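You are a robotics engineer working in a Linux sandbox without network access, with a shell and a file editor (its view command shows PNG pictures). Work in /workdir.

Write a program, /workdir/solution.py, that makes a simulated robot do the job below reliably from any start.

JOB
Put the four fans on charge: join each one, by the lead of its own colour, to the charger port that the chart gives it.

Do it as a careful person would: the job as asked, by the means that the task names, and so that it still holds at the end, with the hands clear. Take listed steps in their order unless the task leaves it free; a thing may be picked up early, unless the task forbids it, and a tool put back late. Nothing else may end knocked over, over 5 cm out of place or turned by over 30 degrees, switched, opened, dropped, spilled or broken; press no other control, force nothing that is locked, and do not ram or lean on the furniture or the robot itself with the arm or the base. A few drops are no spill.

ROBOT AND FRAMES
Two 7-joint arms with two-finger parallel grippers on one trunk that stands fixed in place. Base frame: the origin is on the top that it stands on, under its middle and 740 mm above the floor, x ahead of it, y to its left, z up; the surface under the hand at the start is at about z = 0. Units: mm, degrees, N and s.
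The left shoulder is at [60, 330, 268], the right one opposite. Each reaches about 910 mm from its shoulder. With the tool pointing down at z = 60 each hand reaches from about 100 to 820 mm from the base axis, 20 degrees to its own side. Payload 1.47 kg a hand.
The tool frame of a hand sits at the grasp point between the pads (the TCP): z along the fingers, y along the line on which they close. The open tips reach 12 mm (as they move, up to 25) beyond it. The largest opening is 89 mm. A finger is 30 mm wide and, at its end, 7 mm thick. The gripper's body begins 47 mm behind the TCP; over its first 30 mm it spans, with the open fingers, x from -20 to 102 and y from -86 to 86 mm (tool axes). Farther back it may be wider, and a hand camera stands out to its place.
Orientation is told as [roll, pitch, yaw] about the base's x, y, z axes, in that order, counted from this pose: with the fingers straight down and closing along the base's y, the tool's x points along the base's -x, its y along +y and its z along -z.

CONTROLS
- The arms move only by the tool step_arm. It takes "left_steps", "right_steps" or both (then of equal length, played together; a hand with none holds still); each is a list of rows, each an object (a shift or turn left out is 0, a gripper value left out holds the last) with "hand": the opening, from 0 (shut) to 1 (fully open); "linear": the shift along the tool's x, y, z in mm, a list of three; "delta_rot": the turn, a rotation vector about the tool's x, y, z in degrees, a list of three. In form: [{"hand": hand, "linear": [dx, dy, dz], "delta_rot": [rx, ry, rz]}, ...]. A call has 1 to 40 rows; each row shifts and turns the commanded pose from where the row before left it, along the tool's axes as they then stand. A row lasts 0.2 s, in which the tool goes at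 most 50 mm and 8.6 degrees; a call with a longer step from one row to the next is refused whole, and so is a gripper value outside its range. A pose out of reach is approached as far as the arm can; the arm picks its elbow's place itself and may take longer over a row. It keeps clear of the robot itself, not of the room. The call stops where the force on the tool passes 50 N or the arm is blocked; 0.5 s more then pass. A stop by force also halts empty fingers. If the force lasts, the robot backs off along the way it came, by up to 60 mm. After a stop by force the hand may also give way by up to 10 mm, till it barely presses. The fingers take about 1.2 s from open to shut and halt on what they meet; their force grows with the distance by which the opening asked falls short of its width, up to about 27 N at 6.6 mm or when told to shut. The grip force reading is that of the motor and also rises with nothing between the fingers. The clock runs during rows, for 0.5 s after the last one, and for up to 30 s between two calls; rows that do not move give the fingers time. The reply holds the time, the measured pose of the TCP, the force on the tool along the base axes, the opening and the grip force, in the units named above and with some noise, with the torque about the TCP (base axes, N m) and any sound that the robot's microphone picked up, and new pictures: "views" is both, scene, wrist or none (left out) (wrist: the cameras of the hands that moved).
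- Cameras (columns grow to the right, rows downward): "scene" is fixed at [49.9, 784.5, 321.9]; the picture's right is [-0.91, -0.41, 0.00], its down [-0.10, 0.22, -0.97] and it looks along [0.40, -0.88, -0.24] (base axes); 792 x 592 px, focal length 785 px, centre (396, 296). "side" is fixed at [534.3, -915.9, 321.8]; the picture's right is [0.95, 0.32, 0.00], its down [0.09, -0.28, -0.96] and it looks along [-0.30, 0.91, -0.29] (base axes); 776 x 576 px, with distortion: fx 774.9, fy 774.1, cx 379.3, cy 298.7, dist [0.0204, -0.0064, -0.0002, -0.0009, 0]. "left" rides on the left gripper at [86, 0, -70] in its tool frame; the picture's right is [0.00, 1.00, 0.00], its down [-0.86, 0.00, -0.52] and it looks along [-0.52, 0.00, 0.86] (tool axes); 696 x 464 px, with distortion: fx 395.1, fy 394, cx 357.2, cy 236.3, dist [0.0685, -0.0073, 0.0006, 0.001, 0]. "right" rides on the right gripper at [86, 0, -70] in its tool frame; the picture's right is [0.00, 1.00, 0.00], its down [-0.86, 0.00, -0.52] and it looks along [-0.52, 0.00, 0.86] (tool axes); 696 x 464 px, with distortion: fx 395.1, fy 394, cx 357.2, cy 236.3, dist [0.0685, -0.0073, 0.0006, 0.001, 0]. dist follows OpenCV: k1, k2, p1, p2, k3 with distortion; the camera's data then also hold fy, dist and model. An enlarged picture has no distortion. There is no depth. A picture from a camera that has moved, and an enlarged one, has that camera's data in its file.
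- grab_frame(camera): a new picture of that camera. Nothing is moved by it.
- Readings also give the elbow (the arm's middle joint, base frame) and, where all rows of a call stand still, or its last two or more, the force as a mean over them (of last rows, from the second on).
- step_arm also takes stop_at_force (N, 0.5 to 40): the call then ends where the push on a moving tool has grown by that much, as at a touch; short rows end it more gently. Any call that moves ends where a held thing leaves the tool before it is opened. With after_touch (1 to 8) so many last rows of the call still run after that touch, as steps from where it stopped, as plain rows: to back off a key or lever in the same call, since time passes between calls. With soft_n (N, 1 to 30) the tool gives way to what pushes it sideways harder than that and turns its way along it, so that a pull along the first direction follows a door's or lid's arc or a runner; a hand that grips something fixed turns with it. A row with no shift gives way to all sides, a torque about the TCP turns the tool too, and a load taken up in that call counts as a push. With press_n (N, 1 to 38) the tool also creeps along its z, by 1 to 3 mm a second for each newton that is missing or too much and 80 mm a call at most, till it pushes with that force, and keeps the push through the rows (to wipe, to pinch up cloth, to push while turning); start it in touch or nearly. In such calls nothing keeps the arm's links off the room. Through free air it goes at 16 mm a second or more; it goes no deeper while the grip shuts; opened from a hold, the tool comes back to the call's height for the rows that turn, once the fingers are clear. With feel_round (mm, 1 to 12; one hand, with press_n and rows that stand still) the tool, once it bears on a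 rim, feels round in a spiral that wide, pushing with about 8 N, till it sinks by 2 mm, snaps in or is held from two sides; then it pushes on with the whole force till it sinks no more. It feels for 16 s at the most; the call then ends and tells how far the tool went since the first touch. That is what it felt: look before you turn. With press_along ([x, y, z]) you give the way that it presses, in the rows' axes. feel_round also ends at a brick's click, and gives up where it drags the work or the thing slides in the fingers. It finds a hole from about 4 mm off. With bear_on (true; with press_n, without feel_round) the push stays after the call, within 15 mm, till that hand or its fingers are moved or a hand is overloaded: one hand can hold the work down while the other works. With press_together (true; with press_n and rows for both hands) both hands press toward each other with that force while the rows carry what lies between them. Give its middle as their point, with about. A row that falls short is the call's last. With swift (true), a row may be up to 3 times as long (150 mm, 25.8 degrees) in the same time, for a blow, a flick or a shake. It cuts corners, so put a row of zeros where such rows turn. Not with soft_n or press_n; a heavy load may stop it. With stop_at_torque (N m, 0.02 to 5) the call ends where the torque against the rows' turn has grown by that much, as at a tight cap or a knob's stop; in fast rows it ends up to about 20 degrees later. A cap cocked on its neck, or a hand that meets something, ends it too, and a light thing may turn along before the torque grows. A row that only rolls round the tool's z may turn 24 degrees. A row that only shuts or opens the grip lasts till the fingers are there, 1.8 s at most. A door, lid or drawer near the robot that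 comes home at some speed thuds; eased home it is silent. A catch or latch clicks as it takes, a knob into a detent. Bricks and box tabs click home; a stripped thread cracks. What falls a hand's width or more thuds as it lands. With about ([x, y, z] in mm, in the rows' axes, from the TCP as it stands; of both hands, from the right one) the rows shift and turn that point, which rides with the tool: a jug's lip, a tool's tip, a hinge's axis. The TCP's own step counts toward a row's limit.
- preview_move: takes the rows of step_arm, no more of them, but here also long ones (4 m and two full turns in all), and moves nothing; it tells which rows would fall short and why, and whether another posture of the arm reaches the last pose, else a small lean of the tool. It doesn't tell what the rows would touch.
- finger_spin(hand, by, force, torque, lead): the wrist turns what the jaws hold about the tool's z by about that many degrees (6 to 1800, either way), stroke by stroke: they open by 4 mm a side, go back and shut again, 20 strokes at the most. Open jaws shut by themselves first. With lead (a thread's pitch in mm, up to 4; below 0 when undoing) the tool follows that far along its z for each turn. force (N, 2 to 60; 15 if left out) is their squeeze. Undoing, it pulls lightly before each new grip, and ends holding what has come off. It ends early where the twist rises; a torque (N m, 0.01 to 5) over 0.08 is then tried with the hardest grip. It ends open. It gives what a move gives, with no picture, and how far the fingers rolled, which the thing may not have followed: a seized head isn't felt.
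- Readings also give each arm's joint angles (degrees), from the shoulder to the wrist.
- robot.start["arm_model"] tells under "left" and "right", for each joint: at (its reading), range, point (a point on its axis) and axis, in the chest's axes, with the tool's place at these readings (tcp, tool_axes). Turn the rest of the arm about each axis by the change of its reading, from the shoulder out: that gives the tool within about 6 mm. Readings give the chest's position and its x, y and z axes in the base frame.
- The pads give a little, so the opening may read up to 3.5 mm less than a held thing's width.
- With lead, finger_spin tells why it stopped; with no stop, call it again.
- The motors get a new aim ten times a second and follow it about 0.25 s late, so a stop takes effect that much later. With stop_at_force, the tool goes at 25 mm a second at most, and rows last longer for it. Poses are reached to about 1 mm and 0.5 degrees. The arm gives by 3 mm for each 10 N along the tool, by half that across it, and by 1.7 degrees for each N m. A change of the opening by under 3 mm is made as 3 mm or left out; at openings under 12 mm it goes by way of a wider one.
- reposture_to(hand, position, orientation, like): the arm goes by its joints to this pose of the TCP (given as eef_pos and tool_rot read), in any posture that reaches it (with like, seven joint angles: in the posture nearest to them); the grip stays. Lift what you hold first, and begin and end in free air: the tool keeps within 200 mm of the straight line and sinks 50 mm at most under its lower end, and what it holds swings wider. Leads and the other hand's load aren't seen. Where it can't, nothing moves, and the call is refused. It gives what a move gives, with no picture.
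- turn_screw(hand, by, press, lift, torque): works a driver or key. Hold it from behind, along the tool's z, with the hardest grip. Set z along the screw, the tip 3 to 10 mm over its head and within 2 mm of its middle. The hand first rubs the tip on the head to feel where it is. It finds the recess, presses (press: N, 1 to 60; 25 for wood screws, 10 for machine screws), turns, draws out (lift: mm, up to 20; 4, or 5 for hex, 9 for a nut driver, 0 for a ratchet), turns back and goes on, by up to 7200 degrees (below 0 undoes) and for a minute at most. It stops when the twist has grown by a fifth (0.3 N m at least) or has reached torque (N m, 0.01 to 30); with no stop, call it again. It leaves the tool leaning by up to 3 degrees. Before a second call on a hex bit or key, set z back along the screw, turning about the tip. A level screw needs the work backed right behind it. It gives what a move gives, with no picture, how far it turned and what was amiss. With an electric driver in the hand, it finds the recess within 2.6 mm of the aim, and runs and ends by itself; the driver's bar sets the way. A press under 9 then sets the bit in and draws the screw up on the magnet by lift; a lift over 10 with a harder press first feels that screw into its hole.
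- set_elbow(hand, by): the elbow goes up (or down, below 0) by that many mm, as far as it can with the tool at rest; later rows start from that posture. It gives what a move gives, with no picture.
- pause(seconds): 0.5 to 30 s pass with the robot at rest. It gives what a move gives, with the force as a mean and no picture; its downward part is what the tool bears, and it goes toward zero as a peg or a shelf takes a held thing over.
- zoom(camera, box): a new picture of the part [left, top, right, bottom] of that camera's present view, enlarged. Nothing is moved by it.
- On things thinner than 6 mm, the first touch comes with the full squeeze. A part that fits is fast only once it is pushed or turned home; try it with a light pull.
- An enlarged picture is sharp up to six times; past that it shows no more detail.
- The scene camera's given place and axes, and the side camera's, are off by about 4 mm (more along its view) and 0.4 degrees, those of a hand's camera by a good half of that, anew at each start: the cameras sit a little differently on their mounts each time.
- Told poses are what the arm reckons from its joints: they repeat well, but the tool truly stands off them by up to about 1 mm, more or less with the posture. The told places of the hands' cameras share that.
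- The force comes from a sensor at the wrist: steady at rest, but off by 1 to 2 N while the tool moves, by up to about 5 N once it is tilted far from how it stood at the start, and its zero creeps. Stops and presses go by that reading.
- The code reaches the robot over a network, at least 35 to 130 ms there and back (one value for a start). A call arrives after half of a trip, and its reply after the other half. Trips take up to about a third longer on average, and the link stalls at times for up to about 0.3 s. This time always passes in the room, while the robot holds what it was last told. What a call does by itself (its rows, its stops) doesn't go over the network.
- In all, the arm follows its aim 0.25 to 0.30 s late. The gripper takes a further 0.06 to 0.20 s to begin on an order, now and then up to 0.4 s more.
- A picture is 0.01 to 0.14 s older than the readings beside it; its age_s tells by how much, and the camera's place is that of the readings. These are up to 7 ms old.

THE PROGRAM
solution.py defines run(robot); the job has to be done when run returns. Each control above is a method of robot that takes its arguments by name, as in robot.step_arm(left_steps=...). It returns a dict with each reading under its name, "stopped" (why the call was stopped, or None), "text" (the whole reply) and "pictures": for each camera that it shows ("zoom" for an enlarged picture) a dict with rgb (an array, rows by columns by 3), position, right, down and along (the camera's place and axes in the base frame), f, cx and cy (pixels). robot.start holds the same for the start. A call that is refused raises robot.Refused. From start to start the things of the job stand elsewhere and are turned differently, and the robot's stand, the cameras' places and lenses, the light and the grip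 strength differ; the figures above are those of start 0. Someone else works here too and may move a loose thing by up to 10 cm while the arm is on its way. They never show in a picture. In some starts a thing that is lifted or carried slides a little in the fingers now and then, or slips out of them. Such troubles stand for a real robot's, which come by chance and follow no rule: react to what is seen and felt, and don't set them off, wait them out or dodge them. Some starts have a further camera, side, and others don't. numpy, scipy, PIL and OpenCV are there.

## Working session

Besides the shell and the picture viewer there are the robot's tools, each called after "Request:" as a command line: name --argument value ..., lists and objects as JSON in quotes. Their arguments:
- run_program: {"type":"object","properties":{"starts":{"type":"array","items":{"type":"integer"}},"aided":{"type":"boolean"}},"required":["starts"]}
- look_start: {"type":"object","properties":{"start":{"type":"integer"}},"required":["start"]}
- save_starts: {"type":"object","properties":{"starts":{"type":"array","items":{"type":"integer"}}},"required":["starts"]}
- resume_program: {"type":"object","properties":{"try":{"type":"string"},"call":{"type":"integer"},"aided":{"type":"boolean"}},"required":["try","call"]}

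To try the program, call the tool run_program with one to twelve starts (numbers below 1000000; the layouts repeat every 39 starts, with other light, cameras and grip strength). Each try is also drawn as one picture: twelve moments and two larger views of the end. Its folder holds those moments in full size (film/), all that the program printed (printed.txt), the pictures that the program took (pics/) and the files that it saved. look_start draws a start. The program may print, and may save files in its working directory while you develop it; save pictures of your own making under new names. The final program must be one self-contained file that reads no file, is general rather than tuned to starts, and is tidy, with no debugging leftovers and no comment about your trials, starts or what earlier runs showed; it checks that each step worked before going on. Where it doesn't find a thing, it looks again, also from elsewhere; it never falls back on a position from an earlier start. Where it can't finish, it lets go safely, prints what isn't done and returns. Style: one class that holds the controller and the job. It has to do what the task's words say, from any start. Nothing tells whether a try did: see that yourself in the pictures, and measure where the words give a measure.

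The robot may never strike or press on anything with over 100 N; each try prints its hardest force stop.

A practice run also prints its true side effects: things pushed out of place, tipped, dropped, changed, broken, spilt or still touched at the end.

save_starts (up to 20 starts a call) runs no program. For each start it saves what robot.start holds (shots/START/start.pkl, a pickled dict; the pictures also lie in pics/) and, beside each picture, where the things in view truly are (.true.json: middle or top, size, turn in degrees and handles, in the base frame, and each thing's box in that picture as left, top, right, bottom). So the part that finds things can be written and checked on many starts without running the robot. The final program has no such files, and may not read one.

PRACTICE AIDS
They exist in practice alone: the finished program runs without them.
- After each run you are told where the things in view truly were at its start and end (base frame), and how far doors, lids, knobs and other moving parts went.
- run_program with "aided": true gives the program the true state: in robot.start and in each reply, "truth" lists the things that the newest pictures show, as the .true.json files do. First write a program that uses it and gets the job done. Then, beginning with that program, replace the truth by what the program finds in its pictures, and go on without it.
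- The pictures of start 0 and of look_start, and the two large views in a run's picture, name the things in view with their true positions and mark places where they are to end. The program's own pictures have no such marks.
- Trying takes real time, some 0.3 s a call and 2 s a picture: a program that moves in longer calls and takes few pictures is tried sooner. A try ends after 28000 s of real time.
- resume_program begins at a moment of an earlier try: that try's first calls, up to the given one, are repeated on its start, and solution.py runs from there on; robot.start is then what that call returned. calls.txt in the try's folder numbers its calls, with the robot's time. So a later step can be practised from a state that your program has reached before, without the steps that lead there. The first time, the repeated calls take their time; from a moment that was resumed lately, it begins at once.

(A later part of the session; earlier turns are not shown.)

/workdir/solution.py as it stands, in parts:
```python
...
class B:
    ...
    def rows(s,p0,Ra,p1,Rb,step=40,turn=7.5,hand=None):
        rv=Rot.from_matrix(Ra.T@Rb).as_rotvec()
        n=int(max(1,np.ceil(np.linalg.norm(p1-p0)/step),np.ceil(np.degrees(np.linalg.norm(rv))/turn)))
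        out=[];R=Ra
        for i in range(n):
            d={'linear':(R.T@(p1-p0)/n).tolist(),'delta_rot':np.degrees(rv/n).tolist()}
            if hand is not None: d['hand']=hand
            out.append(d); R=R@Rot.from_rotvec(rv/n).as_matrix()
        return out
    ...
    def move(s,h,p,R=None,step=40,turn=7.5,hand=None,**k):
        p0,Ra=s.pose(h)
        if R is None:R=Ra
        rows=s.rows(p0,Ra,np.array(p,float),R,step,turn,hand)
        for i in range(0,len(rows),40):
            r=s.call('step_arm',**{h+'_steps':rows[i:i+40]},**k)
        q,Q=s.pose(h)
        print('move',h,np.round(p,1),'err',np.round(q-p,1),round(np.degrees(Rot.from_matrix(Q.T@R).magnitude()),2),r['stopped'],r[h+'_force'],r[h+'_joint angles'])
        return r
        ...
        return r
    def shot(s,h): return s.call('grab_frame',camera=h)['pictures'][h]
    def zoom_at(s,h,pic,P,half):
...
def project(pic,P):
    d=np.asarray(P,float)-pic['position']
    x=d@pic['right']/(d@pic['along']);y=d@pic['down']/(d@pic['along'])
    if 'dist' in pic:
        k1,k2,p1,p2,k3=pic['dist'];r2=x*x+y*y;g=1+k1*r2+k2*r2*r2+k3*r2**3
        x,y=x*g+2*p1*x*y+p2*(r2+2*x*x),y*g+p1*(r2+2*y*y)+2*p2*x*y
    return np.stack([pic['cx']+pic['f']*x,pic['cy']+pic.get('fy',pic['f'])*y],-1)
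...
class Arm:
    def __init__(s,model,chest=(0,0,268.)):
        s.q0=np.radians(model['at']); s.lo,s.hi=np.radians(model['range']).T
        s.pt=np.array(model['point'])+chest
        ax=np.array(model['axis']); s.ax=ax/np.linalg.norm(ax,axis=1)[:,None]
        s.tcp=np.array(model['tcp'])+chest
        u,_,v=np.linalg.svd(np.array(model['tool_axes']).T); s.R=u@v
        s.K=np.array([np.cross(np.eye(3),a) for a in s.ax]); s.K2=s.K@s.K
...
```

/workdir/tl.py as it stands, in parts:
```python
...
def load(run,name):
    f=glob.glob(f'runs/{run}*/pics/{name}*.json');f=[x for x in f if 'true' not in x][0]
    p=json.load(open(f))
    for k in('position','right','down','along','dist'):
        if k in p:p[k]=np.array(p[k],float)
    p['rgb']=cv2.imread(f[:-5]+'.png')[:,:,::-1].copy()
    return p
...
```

View /workdir/v/o.png

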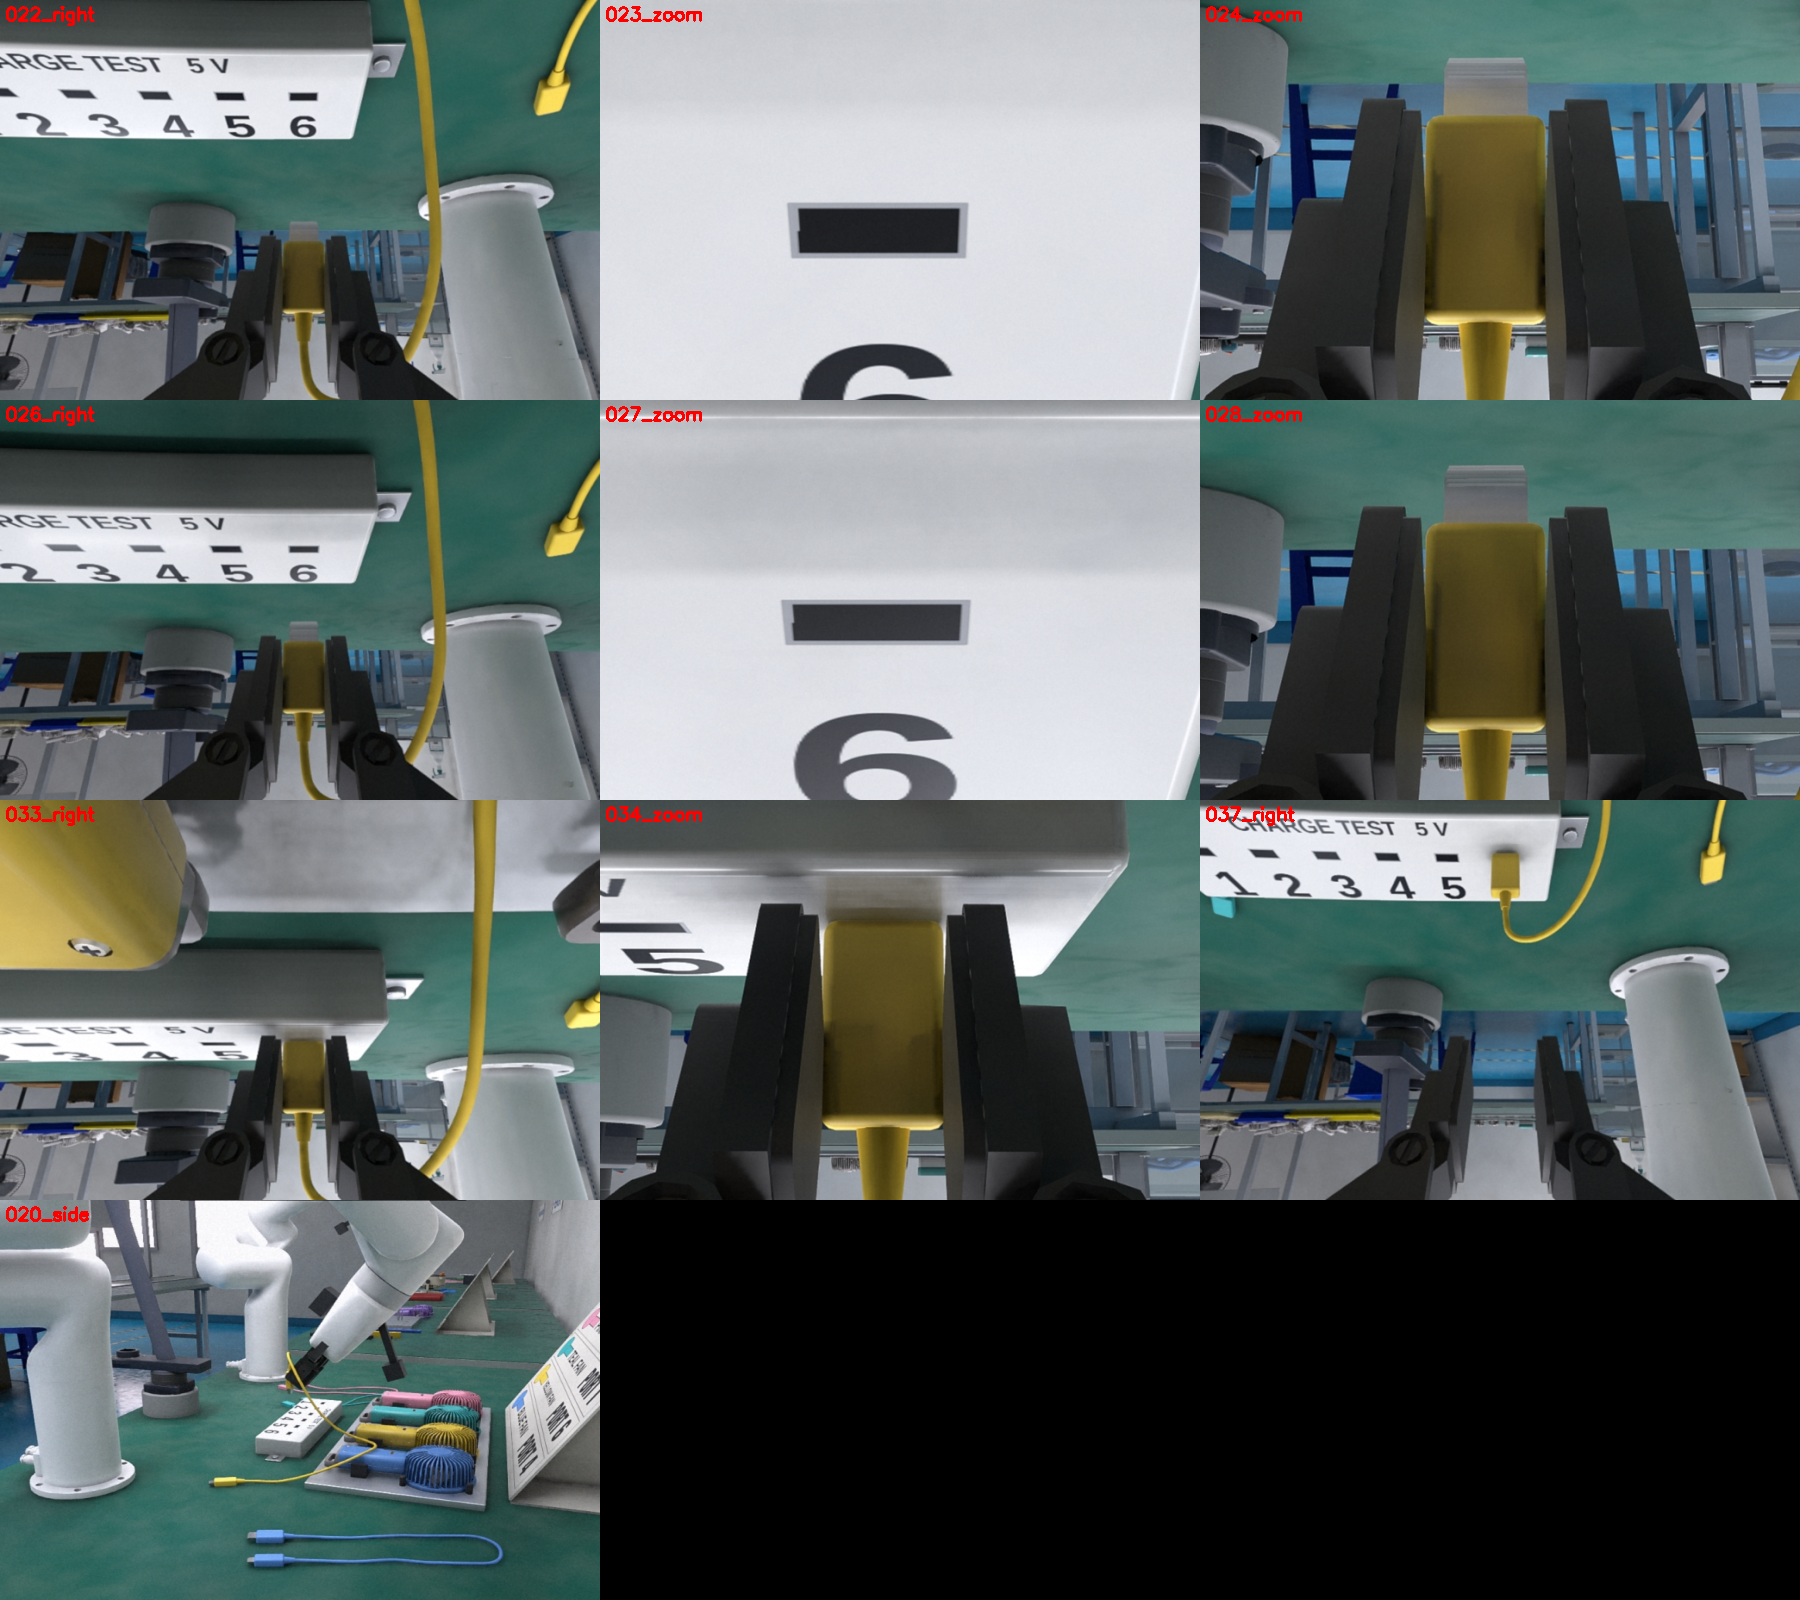

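```bash
cd /workdir
mkdir -p src; cat > src/a_head.py <<'E'
"""Puts four hand fans on charge, each by the lead of its colour, at the port that the chart names.

The hand cameras find the fans, the charger, the chart and the plugs. A plug is pinched by its
sides with the hand aslant, turned nose down, measured in the fingers against its socket and
pushed home until it snaps. Lengths are in mm, forces in N; angles are in radians unless named
otherwise.
"""
from types import SimpleNamespace as Record

import cv2
import numpy as np
from scipy.optimize import least_squares
from scipy.spatial.transform import Rotation

HANDS = ("left", "right")
SIDE = {"left": 1, "right": -1}
UP = np.array([0.0, 0.0, 1.0])
FINGERS_DOWN = np.diag([-1.0, 1.0, -1.0])

# Hue range (degrees) and least saturation of each colour.
COLOURS = {"pink": (312, 362, 0.20), "teal": (167, 194, 0.40),
           "yellow": (36, 64, 0.40), "blue": (203, 232, 0.30)}

# A plug's frame lies in the middle of its body's front face: x towards the nose, y across its
# width, z across its thickness. "slot" is the length and breadth of the socket that takes it.
PLUGS = {"large": Record(width=17.0, nose=9.0, nose_width=12.0, slot=(12.9, 5.5)),
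         "small": Record(width=13.0, nose=6.5, nose_width=8.3, slot=(9.2, 3.4))}
BODY_LENGTH, BODY_THICKNESS, BODY_ROUNDING, BOOT_LENGTH = 28.0, 9.0, 2.0, 10.0
PORT_COUNT, PORT_PITCH, CHARGER_TOP = 6, 36.0, 30.0
FAN_TOP, FAN_HEAD_OFFSET, FAN_HEAD_RADIUS = 42.2, 58.5, 46.0
CHART_LEAN, CHART_HALF_WIDTH, CHART_LENGTH = np.radians(31.0), 211.0, 310.0

FULL_OPENING = 88.8
FINGER_HALF_WIDTH, FINGER_TIP = 15.0, 25.0
EASY_POSTURE = np.radians([60.0, 0.0, -40.0, 125.0, 0.0, 80.0])


# ---------------------------------------------------------------------------------------------
# Geometry

def unit(vector):
    vector = np.asarray(vector, float)
    return vector / np.linalg.norm(vector, axis=-1, keepdims=True)


def level(angle):
    """The level unit vector at this angle from the base's x."""
    return np.array([np.cos(angle), np.sin(angle), 0.0])


def frame(x, z):
    """The axes (as columns) with this x and with z as near as can be to the given one."""
    x = unit(x)
    y = unit(np.cross(z, x))
    return np.stack([x, y, np.cross(x, y)], 1)


def turn(vector):
    return Rotation.from_rotvec(vector).as_matrix()


def turn_between(first, second):
    """The rotation vector, in the first frame's axes, that takes it to the second."""
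    return Rotation.from_matrix(first.T @ second).as_rotvec()


def prism(middle, half, axes=None, rounding=0.0):
    """An obstacle: a box whose outline in x and y is grown by the rounding."""
    return np.concatenate([middle, half, [rounding], (np.eye(3) if axes is None else axes).ravel()])


def distance_to(prisms, points):
    """The signed distance from each point to the nearest prism."""
    nearest = np.full(points.shape[:-1], np.inf)
    for solid in prisms:
        gap = np.abs((points - solid[:3]) @ solid[7:].reshape(3, 3)) - solid[3:6]
        flat = (np.hypot(np.maximum(gap[..., 0], 0), np.maximum(gap[..., 1], 0))
                + np.minimum(np.maximum(gap[..., 0], gap[..., 1]), 0) - solid[6])
        nearest = np.minimum(nearest, np.hypot(np.maximum(flat, 0), np.maximum(gap[..., 2], 0))
                             + np.minimum(np.maximum(flat, gap[..., 2]), 0))
    return nearest


# ---------------------------------------------------------------------------------------------
# The arm

def arm_chain(model, chest, chest_axes):
    """The joints of one arm in the base frame."""
    axes = unit(np.array(model["axis"]) @ chest_axes)
    cross = np.array([np.cross(np.eye(3), axis) for axis in axes])
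    tool = np.array(model["tool_axes"]) @ chest_axes
    low, high = np.radians(model["range"]).T
    return Record(zero=np.radians(model["at"]), low=low, high=high, axes=axes, cross=cross,
                  points=np.array(model["point"]) @ chest_axes + chest,
                  tcp=np.array(model["tcp"]) @ chest_axes + chest, tool=frame(tool[0], tool[2]))


def forward(chain, joints):
    """The TCP, the tool's axes, the joints' places and their axes, for any number of postures."""
    change = joints - chain.zero
    spin = np.broadcast_to(np.eye(3), joints.shape[:-1] + (3, 3))
    shift = np.zeros(joints.shape[:-1] + (3,))
    points, axes = [], []
    for i, cross in enumerate(chain.cross):
        points.append(spin @ chain.points[i] + shift)
        axes.append(spin @ chain.axes[i])
        angle = change[..., i, None, None]
        spin = spin @ (np.eye(3) + np.sin(angle) * cross + (1 - np.cos(angle)) * (cross @ cross))
        shift = points[-1] - spin @ chain.points[i]
    return spin @ chain.tcp + shift, spin @ chain.tool, np.stack(points, -2), np.stack(axes, -2)


def inverse(chain, joints, position, tool=None, rounds=25):
    """Moves each posture to the pose (to the position alone without tool); tells which arrived.

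    The last joint is left free to pass its range.
    """
    for remaining in range(rounds, -1, -1):
        tcp, now, points, axes = forward(chain, joints)
        error = (position - tcp) / 300
        jacobian = np.cross(axes, tcp[:, None] - points) / 300
        if tool is not None:
            twist = Rotation.from_matrix(tool @ now.swapaxes(1, 2)).as_rotvec()
            error, jacobian = np.hstack([error, twist]), np.concatenate([jacobian, axes], 2)
        arrived = np.linalg.norm(error, axis=1) < 1e-3
        if arrived.all() or not remaining:
            return joints, arrived
        damped = jacobian.swapaxes(1, 2) @ jacobian + 1e-3 * np.eye(error.shape[1])
        step = (jacobian @ np.linalg.solve(damped, error[..., None]))[..., 0]
        joints = joints + step * np.minimum(1, 0.5 / (np.abs(step).max(1, keepdims=True) + 1e-9))
        joints[:, :6] = np.clip(joints[:, :6], chain.low[:6], chain.high[:6])


def joint_margin(chain, joints):
    return np.minimum(joints - chain.low, chain.high - joints).min(-1)


def hand_spheres(opening):
    """Spheres (x, y, z, radius in the tool's frame) that cover the hand, with a margin."""
    half = opening / 2
    paired = [(x, half + 3.5, z, 3.5) for x in (-11.5, 0, 11.5) for z in (21.5, 8, -6)]
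    paired += [(0, half + 7, 11, 7), (0, half + 8, -4, 9), (0, half + 17, -22, 14),
               (0, half / 2 + 35, -40, 14), (6, 24, -62, 30), (4, 22, -95, 35), (1, 14, -130, 41),
               (-43, 9, -89, 19), (-43, 9, -109, 19)]
    single = [(93, 0, -81, 22), (72, 0, -97, 11), (52, 0, -110, 11),
              (0, 0, -170, 48), (0, 0, -210, 52), (0, 0, -250, 56)]
    return np.array(paired + [(x, -y, z, r) for x, y, z, r in paired] + single, float)


def arm_spheres(points):
    """The middles and radii of spheres that cover the forearm and the elbow."""
    elbow, wrist = points[..., 3, None, :], points[..., 5, None, :]
    share = np.array([0.0, 0.25, 0.5, 0.75, 1.0])[:, None]
    return wrist + share * (elbow - wrist), np.array([72.0, 68.0, 62.0, 75.0, 100.0])


def robot_solids(chains):
    """The bench top and the robot's fixed parts: the mast between the arms and their columns."""
    lean = np.radians(15.0)
    pole = np.array([-np.sin(lean), 0, np.cos(lean)])
    solids = [prism([0, 0, -50], [3000, 3000, 50]),
              prism([0, 0, 21], [0, 0, 21], rounding=56), prism([0, 0, 65], [0, 0, 25], rounding=48),
              prism([-18, 0, 99], [96, 30, 12]),
              prism(np.array([-3, 0, 110]) + 400 * pole, [0, 0, 400], frame(np.cross([0, 1, 0], pole), pole), 24)]
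    for chain in chains:
        x, y, z = chain.points[0]
        solids += [prism([x, y, 6], [0, 0, 6], rounding=64), prism([x - 65, y, 35], [30, 25, 25]),
                   prism([x, y, z / 2], [0, 0, z / 2], rounding=48),
                   prism([x, y, z - 5], [0, 0, 55], rounding=62)]
    return solids
E
cat > src/b_see.py <<'E'


# ---------------------------------------------------------------------------------------------
# Pictures

def as_view(picture):
    """A picture with its camera, as the robot tells it."""
    axes = frame(picture["right"], picture["along"])
    return Record(rgb=picture["rgb"], origin=np.array(picture["position"], float), axes=axes,
                  focal=np.array([picture["f"], picture.get("fy", picture["f"])]),
                  centre=np.array([picture["cx"], picture["cy"]]),
                  dist=np.array(picture.get("dist", np.zeros(5)), float))


def remounted(view, mount):
    """The view with its camera shifted and turned by the mount's error (camera axes)."""
    return Record(**{**vars(view), "origin": view.origin + view.axes @ mount[:3],
                     "axes": view.axes @ turn(mount[3:])})


def project(view, points):
    local = (points - view.origin) @ view.axes
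    depth = np.maximum(local[..., 2], 1.0)
    x, y = np.clip(local[..., 0] / depth, -1.8, 1.8), np.clip(local[..., 1] / depth, -1.8, 1.8)
    k1, k2, p1, p2, k3 = view.dist
    square = x * x + y * y
    gain = 1 + square * (k1 + square * (k2 + square * k3))
    bent = np.stack([x * gain + 2 * p1 * x * y + p2 * (square + 2 * x * x),
                     y * gain + p1 * (square + 2 * y * y) + 2 * p2 * x * y], -1)
    return bent * view.focal + view.centre


def in_picture(view, pixels, border=0.0):
    size = np.array(view.rgb.shape[1::-1]) - 1
    return ((pixels >= border) & (pixels <= size - border)).all(-1)


def sample(image, pixels):
    """The image's values at a grid of pixels; zero outside."""
    pixels = pixels.astype(np.float32)
    return cv2.remap(image, pixels[..., 0], pixels[..., 1], cv2.INTER_LINEAR)


def rectify(view, middle, axes, half, step):
    """The view laid flat on a plane: columns run along the axes' x and rows along their y."""
    xs, ys = (np.arange(-round(h / step), round(h / step) + 1) * step for h in half)
    points = middle + xs[None, :, None] * axes[:, 0] + ys[:, None, None] * axes[:, 1]
    return sample(view.rgb, project(view, points)), points


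def at_height(view, point, height):
    """Where the line of sight through the point has this height."""
    return view.origin + (point - view.origin) * (height - view.origin[2]) / (point[2] - view.origin[2])
E
cat > src/c_move.py <<'E'


class FanCharging:
    """The robot's controls, the planning of its moves, and the job."""

    def __init__(self, robot):
        self.robot = robot
        self.state = robot.start
        chest, chest_axes = np.array(self.state["chest position"]), np.array(self.state["chest axes"])
        self.chain = {h: arm_chain(self.state["arm_model"][h], chest, chest_axes) for h in HANDS}
        self.lens = {h: self.in_tool(h, as_view(self.state["pictures"][h])) for h in HANDS}
        self.mount = {h: np.zeros(6) for h in HANDS}
        self.solids = robot_solids(self.chain.values())
        self.solids += [prism(picture["position"], [40, 40, 40])
                        for name, picture in self.state["pictures"].items() if name not in HANDS]
        self.furniture = [prism([550, 0, 0], [400, 450, 210])]
        self.random = np.random.default_rng(0)
        self.sockets = {}
        self.seated = set()

    # -----------------------------------------------------------------------------------------
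    # Readings and controls

    def act(self, control, **arguments):
        self.state = getattr(self.robot, control)(**arguments)
        return self.state

    def pose(self, hand):
        angles = Rotation.from_euler("xyz", self.state[f"{hand}_tool_rot"], degrees=True)
        return np.array(self.state[f"{hand}_eef_pos"]), angles.as_matrix() @ FINGERS_DOWN

    def joints(self, hand):
        return np.radians(self.state[f"{hand}_joint angles"])

    def force(self, hand):
        return np.array(self.state[f"{hand}_force"])

    def opening(self, hand):
        return self.state[f"{hand}_grip_width"]

    def in_tool(self, hand, view):
        """The view's camera in the tool's frame."""
        tcp, tool = self.pose(hand)
        return Record(**{**vars(view), "origin": (view.origin - tcp) @ tool, "axes": tool.T @ view.axes})

    def set_opening(self, hand, width):
        self.act("step_arm", **{f"{hand}_steps": [{"hand": float(np.clip(width / FULL_OPENING, 0, 1))}]})

    def glide(self, hand, position, tool=None, step=30.0, still=0, **options):
        """Moves the tool along a straight line; tells why it was stopped, if it was."""
        start, now = self.pose(hand)
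        shift = position - start
        twist = np.zeros(3) if tool is None else turn_between(now, tool)
        count = int(np.clip(np.ceil(max(np.linalg.norm(shift) / step, np.linalg.norm(twist) / 0.12)), 1, 40 - still))
        rows = [{"linear": (shift @ now @ turn(twist * i / count) / count).tolist(),
                 "delta_rot": np.degrees(twist / count).tolist()} for i in range(count)]
        return self.act("step_arm", **{f"{hand}_steps": rows + [{}] * still}, **options)["stopped"]

    def rest(self):
        self.act("pause", seconds=0.5)

    def picture(self, hand):
        reply = self.robot.grab_frame(camera=hand)
        return remounted(as_view(reply["pictures"][hand]), self.mount[hand])

    def close_up(self, hand, point, radius):
        """An enlarged picture of what lies within the radius of the point."""
        tcp, tool = self.pose(hand)
        lens = remounted(self.lens[hand], self.mount[hand])
        local = (point - tcp) @ tool
        size = np.array(lens.rgb.shape[1::-1])
        tall = np.clip(2 * radius * lens.focal[1] / ((local - lens.origin) @ lens.axes[:, 2]), size[1] / 6, size[1])
        half = size * tall / size[1] / 2
        middle = np.clip(project(lens, local), half, size - half)
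        box = np.round(np.concatenate([middle - half, middle + half])).astype(int).tolist()
        return remounted(as_view(self.robot.zoom(camera=hand, box=box)["pictures"]["zoom"]), self.mount[hand])

    # -----------------------------------------------------------------------------------------
    # Planning and making free moves

    def obstacles(self):
        """Everything that stands still, with the plugs that are already in their sockets."""
        standing = [prism(self.sockets[key].place + UP * 22, [5, 9, 22], self.sockets[key].axes)
                    for key in self.seated]
        return self.solids + self.furniture + standing

    def covering(self, hand, joints, opening):
        """The middles and radii of the spheres that cover the arm in these postures."""
        tcp, tool, points, _ = forward(self.chain[hand], joints)
        spheres = hand_spheres(opening)
        links, link_radii = arm_spheres(points)
        middles = np.concatenate([tcp[..., None, :] + spheres[:, :3] @ tool.swapaxes(-1, -2), links], -2)
        return middles, np.concatenate([spheres[:, 3], link_radii])

    def clearance(self, hand, joints, opening, alone=False):
        """How far the arm stays from everything else in each posture; alone: the other arm aside."""
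        middles, radii = self.covering(hand, joints, opening)
        gap = (distance_to(self.obstacles(), middles) - radii).min(-1)
        points = forward(self.chain[hand], joints)[2]
        for share in (0.35, 0.7):
            upper_arm = points[..., 1, None, :] * (1 - share) + points[..., 2, None, :] * share
            reach = np.linalg.norm(middles[..., :-5, :] - upper_arm, axis=-1) - radii[:-5] - 50
            gap = np.minimum(gap, reach.min(-1))
        if not alone:
            other = HANDS[hand == "left"]
            theirs, their_radii = self.covering(other, self.joints(other), self.opening(other))
            big, their_big = radii > 12, their_radii > 12
            apart = np.linalg.norm(middles[..., big, None, :] - theirs[their_big], axis=-1)
            gap = np.minimum(gap, (apart - radii[big, None] - their_radii[their_big] - 20).min((-1, -2)))
        return gap

    def postures(self, hand, position, tool, opening, drop=0.0, alone=False):
        """Postures that hold the pose, and the same pose lower by drop; with how awkward each is."""
        chain = self.chain[hand]
        if distance_to(self.obstacles(), position - UP * drop + hand_spheres(opening)[:, :3] @ tool.T).min() < 0:
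            return np.empty((0, 7)), np.empty(0)
        seeds = self.random.uniform(np.radians([-40, -80, -110, 70, -80, 30, -180]),
                                    np.radians([150, 70, 50, 160, 80, 130, 180]), (48, 7))
        joints, arrived = inverse(chain, np.vstack([seeds, self.joints(hand)]), position, tool)
        joints = joints[arrived]
        joints[:, 6] = (joints[:, 6] + np.pi) % (2 * np.pi) - np.pi
        cost, lower = np.zeros(len(joints)), joints
        for depth in sorted({0.0, drop / 2, drop}):
            if not len(joints):
                break
            lower, arrived = inverse(chain, lower, position - UP * depth, tool)
            gap, margin = self.clearance(hand, lower, opening, alone), joint_margin(chain, lower)
            cost = np.maximum(cost, 8 * np.maximum(0.3 - margin, 0) + 8 * np.maximum(lower[:, 3] - 2.75, 0)
                              + 4 * np.maximum(0.6 - lower[:, 5], 0))
            fit = arrived & (gap > 0) & (margin > 0.07) & (lower[:, 3] < 2.97) & (lower[:, 5] > 0.15)
            joints, lower, cost = joints[fit], lower[fit], cost[fit]
        return joints, cost + 0.25 * np.linalg.norm(joints[:, :6] - EASY_POSTURE, axis=1)

    @staticmethod
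    def effort(start, goal):
        """What a move between postures costs; the last joint counts less than the others."""
        return 0.5 * np.linalg.norm((goal - start) * [1, 1, 1, 1, 1, 1, 0.3], axis=-1)

    def route(self, hand, start, goal, opening, lifts=(0, 50, 130), alone=False):
        """Postures to pass through so that the TCP goes straight, or over an arch, and hits nothing."""
        chain = self.chain[hand]
        ends = forward(chain, np.stack([start, goal]))[0]
        count = int(max(np.abs(goal - start).max() / 0.12, np.linalg.norm(ends[1] - ends[0]) / 20, 4)) + 1
        share = np.linspace(0, 1, count)[:, None]
        least = min(0.0, self.clearance(hand, start, opening, alone) - 0.5)
        for lift in lifts:
            line = ends[0] + share * (ends[1] - ends[0]) + UP * lift * np.minimum(1, 4 * np.minimum(share, 1 - share))
            path, arrived = inverse(chain, start + share * (goal - start), line)
            if not (arrived.all() and np.abs(np.diff(path, axis=0)).max() < 0.4 and path[1:, 3].max() < 3.0
                    and joint_margin(chain, path[1:]).min() > 0.01
                    and self.clearance(hand, path, opening, alone).min() > least):
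                continue
            stops, at = [], 0
            while at < count - 1:
                for to in range(count - 1, at, -1):
                    cut = np.linspace(path[at], path[to], to - at + 1)
                    stray = forward(chain, cut)[0] - line[at:to + 1]
                    if (np.abs(stray).max() < 35 and stray[:, 2].min() > -10
                            and self.clearance(hand, cut, opening, alone).min() > least):
                        break
                stops.append(path[to])
                at = to
            return stops
        return None

    def follow(self, hand, stops):
        """Goes through the postures; tells whether the arm came to the last one."""
        for joints in stops:
            tcp, tool, _, _ = forward(self.chain[hand], joints)
            angles = Rotation.from_matrix(tool @ FINGERS_DOWN).as_euler("xyz", degrees=True)
            try:
                self.act("reposture_to", hand=hand, position=tcp.tolist(), orientation=angles.tolist(),
                         like=np.degrees(joints).tolist())
            except self.robot.Refused as why:
                print("   refused", hand, np.degrees(joints).round(), why)  # DEBUG
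                return False
            print("   at", hand, self.state["time"], tcp.round(), np.degrees(joints).round(), np.degrees(self.joints(hand) - joints).round(), self.state["stopped"])  # DEBUG
            if self.state["stopped"] or np.linalg.norm(self.pose(hand)[0] - tcp) > 8:
                return False
        return True

    def travel(self, hand, goals, costs):
        """Takes the empty hand to the best of these postures that it can get to."""
        failures = 0
        for index in np.argsort(costs + self.effort(self.joints(hand), goals))[:16]:
            stops = self.route(hand, self.joints(hand), goals[index], self.opening(hand))
            if stops is not None:
                if self.follow(hand, stops):
                    return True
                failures += 1
                if failures == 3:
                    break
        return False

    def look_at(self, hand, point, distance, headings=None, slant=0.0):
        """Brings the hand's camera to face the point from above; gives its picture, or None.

        A heading is the way from the camera towards the fingers; slant tips the view that way.
        """
        lens = self.lens[hand]
        goals, costs = [], []
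        for heading in np.radians(np.arange(0, 360, 45)) if headings is None else headings:
            along = level(heading) * np.sin(slant) - UP * np.cos(slant)
            tool = frame(np.cross(UP, level(heading)), along) @ lens.axes.T
            found = self.postures(hand, point - distance * along - tool @ lens.origin, tool, self.opening(hand) + 30)
            goals.append(found[0])
            costs.append(found[1])
        if not self.travel(hand, np.vstack(goals), np.concatenate(costs)):
            return None
        self.rest()
        return self.picture(hand)
E
cat > exp1.py <<'E'

def run(robot):
    job=FanCharging(robot)
    T={t['name']:t for t in robot.start['truth']}
    f=[t for n,t in T.items() if n=='teal hand fan'][0]
    x0,yc=f['centre'][0]-10,f['centre'][1]-53
    for h in HANDS:
        job.look_at(h,np.array([250,SIDE[h]*380,0.]),400,[0,0.8,-0.8])
    job.furniture=[prism([x0+9,yc,0],[106,220,55]),prism([x0-170,yc,0],[36,142,30]),prism([x0+470,0,0],[100,2000,2000]),prism([x0+290,yc+24,0],[160,211,265])]
    for h in HANDS:
        s=SIDE[h]
        if h=='left':
            job.look_at(h,np.array([330,0,0.]),450,[0,-0.8*s])
            job.look_at(h,np.array([x0+230,yc+24,190.]),440,[0],np.radians(58))
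        c=np.array([x0-80,yc,35.])
        job.look_at(h,c,270,[0,-0.4*s])
        job.look_at(h,c,300,[-1.57*s],np.radians(25))
        job.look_at(h,c-[40,0,0],230,[np.pi],np.radians(45))
        for c in (['pink','teal'] if h=='left' else ['yellow','blue']):
            for z in ('large','small'):
                t=T[f'{z} {c} plug'];P=np.array(t['centre'])
                if (z=='large')==(c in('pink','yellow')):
                    v=job.look_at(h,P,190,[np.radians(t['yaw']+90)],np.radians(-10))
                    print(t['name'],v is not None)
                    if v is not None: job.close_up(h,P,36)
        job.look_at(h,np.array([250,SIDE[h]*380,0.]),400,[0,0.8,-0.8])
E
cat src/a_head.py src/b_see.py src/c_move.py exp1.py > solution.py
cat > fake.py <<'E'
import pickle,json,glob,numpy as np
from scipy.spatial.transform import Rotation
import solution as S
def truth(i):
    T={}
    for f in glob.glob(f'shots/{i}/pics/*.true.json'):
        for t in json.load(open(f))['things']: T[t['name']]=t
    return T
class Fake:
    class Refused(Exception): pass
    def __init__(s,i):
        s.start=pickle.load(open(f'shots/{i}/start.pkl','rb')); s.start['truth']=list(truth(i).values()); s.st=dict(s.start)
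    def reposture_to(s,hand,position,orientation,like):
        s.st=dict(s.st); s.st[hand+'_eef_pos']=position; s.st[hand+'_tool_rot']=orientation; s.st[hand+'_joint angles']=like; return s.st
    def pause(s,**k): return s.st
    def grab_frame(s,camera): return s.start
    def zoom(s,camera,box): return {'pictures':{'zoom':s.start['pictures'][camera]}}
E
time python3 -c "
from fake import *
for i in (0,16): S.run(Fake(i))
" | cut -c1-120
```

```text
   at left 0.0 [286. 389. 296.] [  22.  -32.  -37.  129.   -2.  103. -144.] [0. 0. 0. 0. 0. 0. 0.] None
   at left 0.0 [275. 406. 296.] [  20.  -33.  -39.  129.   -2.  104. -144.] [0. 0. 0. 0. 0. 0. 0.] None
   at right 0.0 [ 287. -380.  296.] [  66.  -45.  -54.  124.  -21.  115. -153.] [0. 0. 0. 0. 0. 0. 0.] None
   at left 0.0 [339. 122. 331.] [  47.    3.  -23.   99.   17.  114. -144.] [ 0.  0.  0.  0.  0.  0. -0.] None
   at left 0.0 [366.   1. 346.] [  53.   16.  -21.   79.   23.  112. -144.] [0. 0. 0. 0. 0. 0. 0.] None
   at left 0.0 [383. -14. 376.] [  63.   -0.  -14.   93.   -4.   87. -128.] [0. 0. 0. 0. 0. 0. 0.] None
   at left 0.0 [396. -25. 399.] [  68.  -11.  -10.  107.  -26.   70. -116.] [0. 0. 0. 0. 0. 0. 0.] None
   at left 0.0 [390. -44. 245.] [  54.   18.  -12.   90.   13.   88. -140.] [0. 0. 0. 0. 0. 0. 0.] None
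   at left 0.0 [388. -49. 201.] [  49.   27.  -13.   86.   24.   93. -147.] [0. 0. 0. 0. 0. 0. 0.] None
   at left 0.0 [353.   0. 228.] [ 71.  -2. -20. 118.  -5.  68. 143.] [0. 0. 0. 0. 0. 0. 0.] None
   at left 0.0 [376. -51. 150.] [ 64.  18. -20. 108.  17.  67.  36.] [0. 0. 0. 0. 0. 0. 0.] None
   at left 0.0 [256. 156. 103.] [103. -17. -63. 146. -11.  67. -95.] [ 0.  0.  0.  0. -0.  0.  0.] None
   at left 0.0 [206. 244.  83.] [ 109.  -36.  -83.  151.  -26.   81. -150.] [0. 0. 0. 0. 0. 0. 0.] None
large pink plug True
   at left 0.0 [235.  66.  83.] [ 159.  -58. -101.  122.  -32.   90. -129.] [0. 0. 0. 0. 0. 0. 0.] None
small teal plug True
   at left 0.0 [273. 298. 240.] [  98.  -57.  -68.  129.  -24.  117. -138.] [ 0.  0. -0.  0.  0.  0.  0.] None
   at left 0.0 [286. 381. 296.] [  77.  -57.  -56.  123.  -26.  121. -141.] [ 0.  0.  0.  0.  0.  0. -0.] None
   at right 0.0 [ 347. -186.  240.] [  58.   -2.  -34.  116.    3.   97. -155.] [0. 0. 0. 0. 0. 0. 0.] None
   at right 0.0 [389. -50. 201.] [  51.   17.  -22.  102.   20.   91. -156.] [0. 0. 0. 0. 0. 0. 0.] None
   at right 0.0 [352. -99. 228.] [ 57. -16. -15. 132.  -9.  68. 137.] [0. 0. 0. 0. 0. 0. 0.] None
   at right 0.0 [374. -50. 150.] [ 59.   5. -22. 124.  11.  64.  31.] [0. 0. 0. 0. 0. 0. 0.] None
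   at right 0.0 [ 319. -136.  117.] [ 83.  11. -54. 128.  17.  78.  94.] [ 0.  0. -0.  0.  0.  0.  0.] None
   at right 0.0 [ 282. -193.   94.] [100.  24. -74. 134.  21.  83. 136.] [0. 0. 0. 0. 0. 0. 0.] None
   at right 0.0 [ 264. -221.   83.] [108.  31. -81. 139.  24.  82. 156.] [0. 0. 0. 0. 0. 0. 0.] None
large yellow plug True
   at right 0.0 [ 396. -418.   83.] [ 55.  43. -66. 119.  16.  80. 136.] [0. 0. 0. 0. 0. 0. 0.] None
   at right 0.0 [ 408. -436.   83.] [ 51.  44. -64. 116.  15.  80. 135.] [0. 0. 0. 0. 0. 0. 0.] None
small blue plug True
   at right 0.0 [ 347. -398.  181.] [ 41.   6. -48. 122.  -6.  94. 145.] [ 0.  0.  0.  0. -0.  0.  0.] None
   at right 0.0 [ 276. -353.  296.] [ 37. -33. -18. 134. -22. 107. 158.] [0. 0. 0. 0. 0. 0. 0.] None
   at left 0.0 [297. 370. 289.] [  14.  -27.  -27.  129.    2.  101. -149.] [ 0. -0. -0.  0.  0.  0.  0.] None
   at left 0.0 [276. 406. 296.] [  10.  -29.  -32.  129.    1.  104. -149.] [0. 0. 0. 0. 0. 0. 0.] None
   at right 0.0 [ 287. -380.  296.] [  66.  -45.  -54.  124.  -21.  115. -153.] [ 0.  0.  0.  0.  0.  0. -0.] None
   at left 0.0 [339. 122. 331.] [  38.    2.  -13.   99.   16.  113. -145.] [0. 0. 0. 0. 0. 0. 0.] None
   at left 0.0 [366.  -0. 346.] [  45.   16.  -11.   79.   21.  111. -143.] [0. 0. 0. 0. 0. 0. 0.] None
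   at left 0.0 [267. -22. 390.] [  64.  -16.    5.  109.  -16.   84. -109.] [0. 0. 0. 0. 0. 0. 0.] None
   at left 0.0 [247. -26. 399.] [  68.  -22.    7.  116.  -24.   79. -102.] [0. 0. 0. 0. 0. 0. 0.] None
   at left 0.0 [241. -42. 267.] [  62.   -4.   -3.  114.    9.   80. -126.] [0. 0. 0. 0. 0. 0. 0.] None
   at left 0.0 [238. -50. 201.] [  60.    6.   -8.  115.   25.   80. -138.] [0. 0. 0. 0. 0. 0. 0.] None
   at left 0.0 [202.  -0. 228.] [ 57. -17.  10. 133.   1.  69. 156.] [0. 0. 0. 0. 0. 0. 0.] None
   at left 0.0 [225. -50. 150.] [ 66.   0.  -5. 130.  14.  58.  52.] [0. 0. 0. 0. 0. 0. 0.] None
   at left 0.0 [235.  50. 257.] [ 75. -22. -27. 132.  12.  78.  74.] [0. 0. 0. 0. 0. 0. 0.] None
   at left 0.0 [248. 170. 245.] [ 85. -19. -57. 129.   9. 100. 101.] [ 0.  0. -0.  0.  0.  0.  0.] None
   at left 0.0 [254. 229. 235.] [ 93.  -5. -72. 125.   5. 111. 114.] [ 0. -0.  0.  0.  0.  0.  0.] None
   at left 0.0 [258. 269. 223.] [ 99.   7. -82. 126.   2. 112. 123.] [ 0.  0. -0.  0.  0.  0.  0.] None
   at left 0.0 [267. 349. 111.] [101.  25. -91. 144.   5.  81. 141.] [0. 0. 0. 0. 0. 0. 0.] None
   at left 0.0 [269. 369.  83.] [100.  26. -93. 149.   7.  71. 145.] [0. 0. 0. 0. 0. 0. 0.] None
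large pink plug True
   at left 0.0 [247. 330. 213.] [ 116.   33. -105.  136.    1.  103.  148.] [0. 0. 0. 0. 0. 0. 0.] None
   at left 0.0 [204. 252. 213.] [ 136.   32. -109.  137.    9.  109.  154.] [0. 0. 0. 0. 0. 0. 0.] None
   at left 0.0 [183. 213.  83.] [142.  30. -99. 151.  25.  81. 157.] [ 0.  0. -0.  0.  0.  0.  0.] None
small teal plug True
   at left 0.0 [254. 321. 246.] [ 134.   48. -128.  140.    8.  100.  123.] [0. 0. 0. 0. 0. 0. 0.] None
   at left 0.0 [275. 354. 296.] [ 130.   51. -135.  136.    5.   98.  113.] [0. 0. 0. 0. 0. 0. 0.] None
   at right 0.0 [239. -50. 201.] [  78.   -8.  -34.  130.   17.   80. -141.] [0. 0. 0. 0. 0. 0. 0.] None
   at right 0.0 [202. -99. 228.] [ 72. -36.  -9. 148.  -8.  74. 157.] [0. 0. 0. 0. 0. 0. 0.] None
   at right 0.0 [225. -50. 150.] [ 69. -16. -16. 146.   8.  58.  49.] [0. 0. 0. 0. 0. 0. 0.] None
   at right 0.0 [   4. -153.   83.] [  90.  -15.  -13.  163.   25.   66. -155.] [0. 0. 0. 0. 0. 0. 0.] None
large yellow plug True
small blue plug False
   at right 0.0 [ 166. -283.  205.] [  73.  -35.  -42.  149.  -11.  106. -151.] [ 0.  0.  0.  0. -0.  0.  0.] None
   at right 0.0 [ 287. -380.  296.] [  71.  -50.  -55.  124.  -23.  118. -148.] [0. 0. 0. 0. 0. 0. 0.] None
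real	0m7.147s
user	0m6.385s
sys	0m0.373s
```

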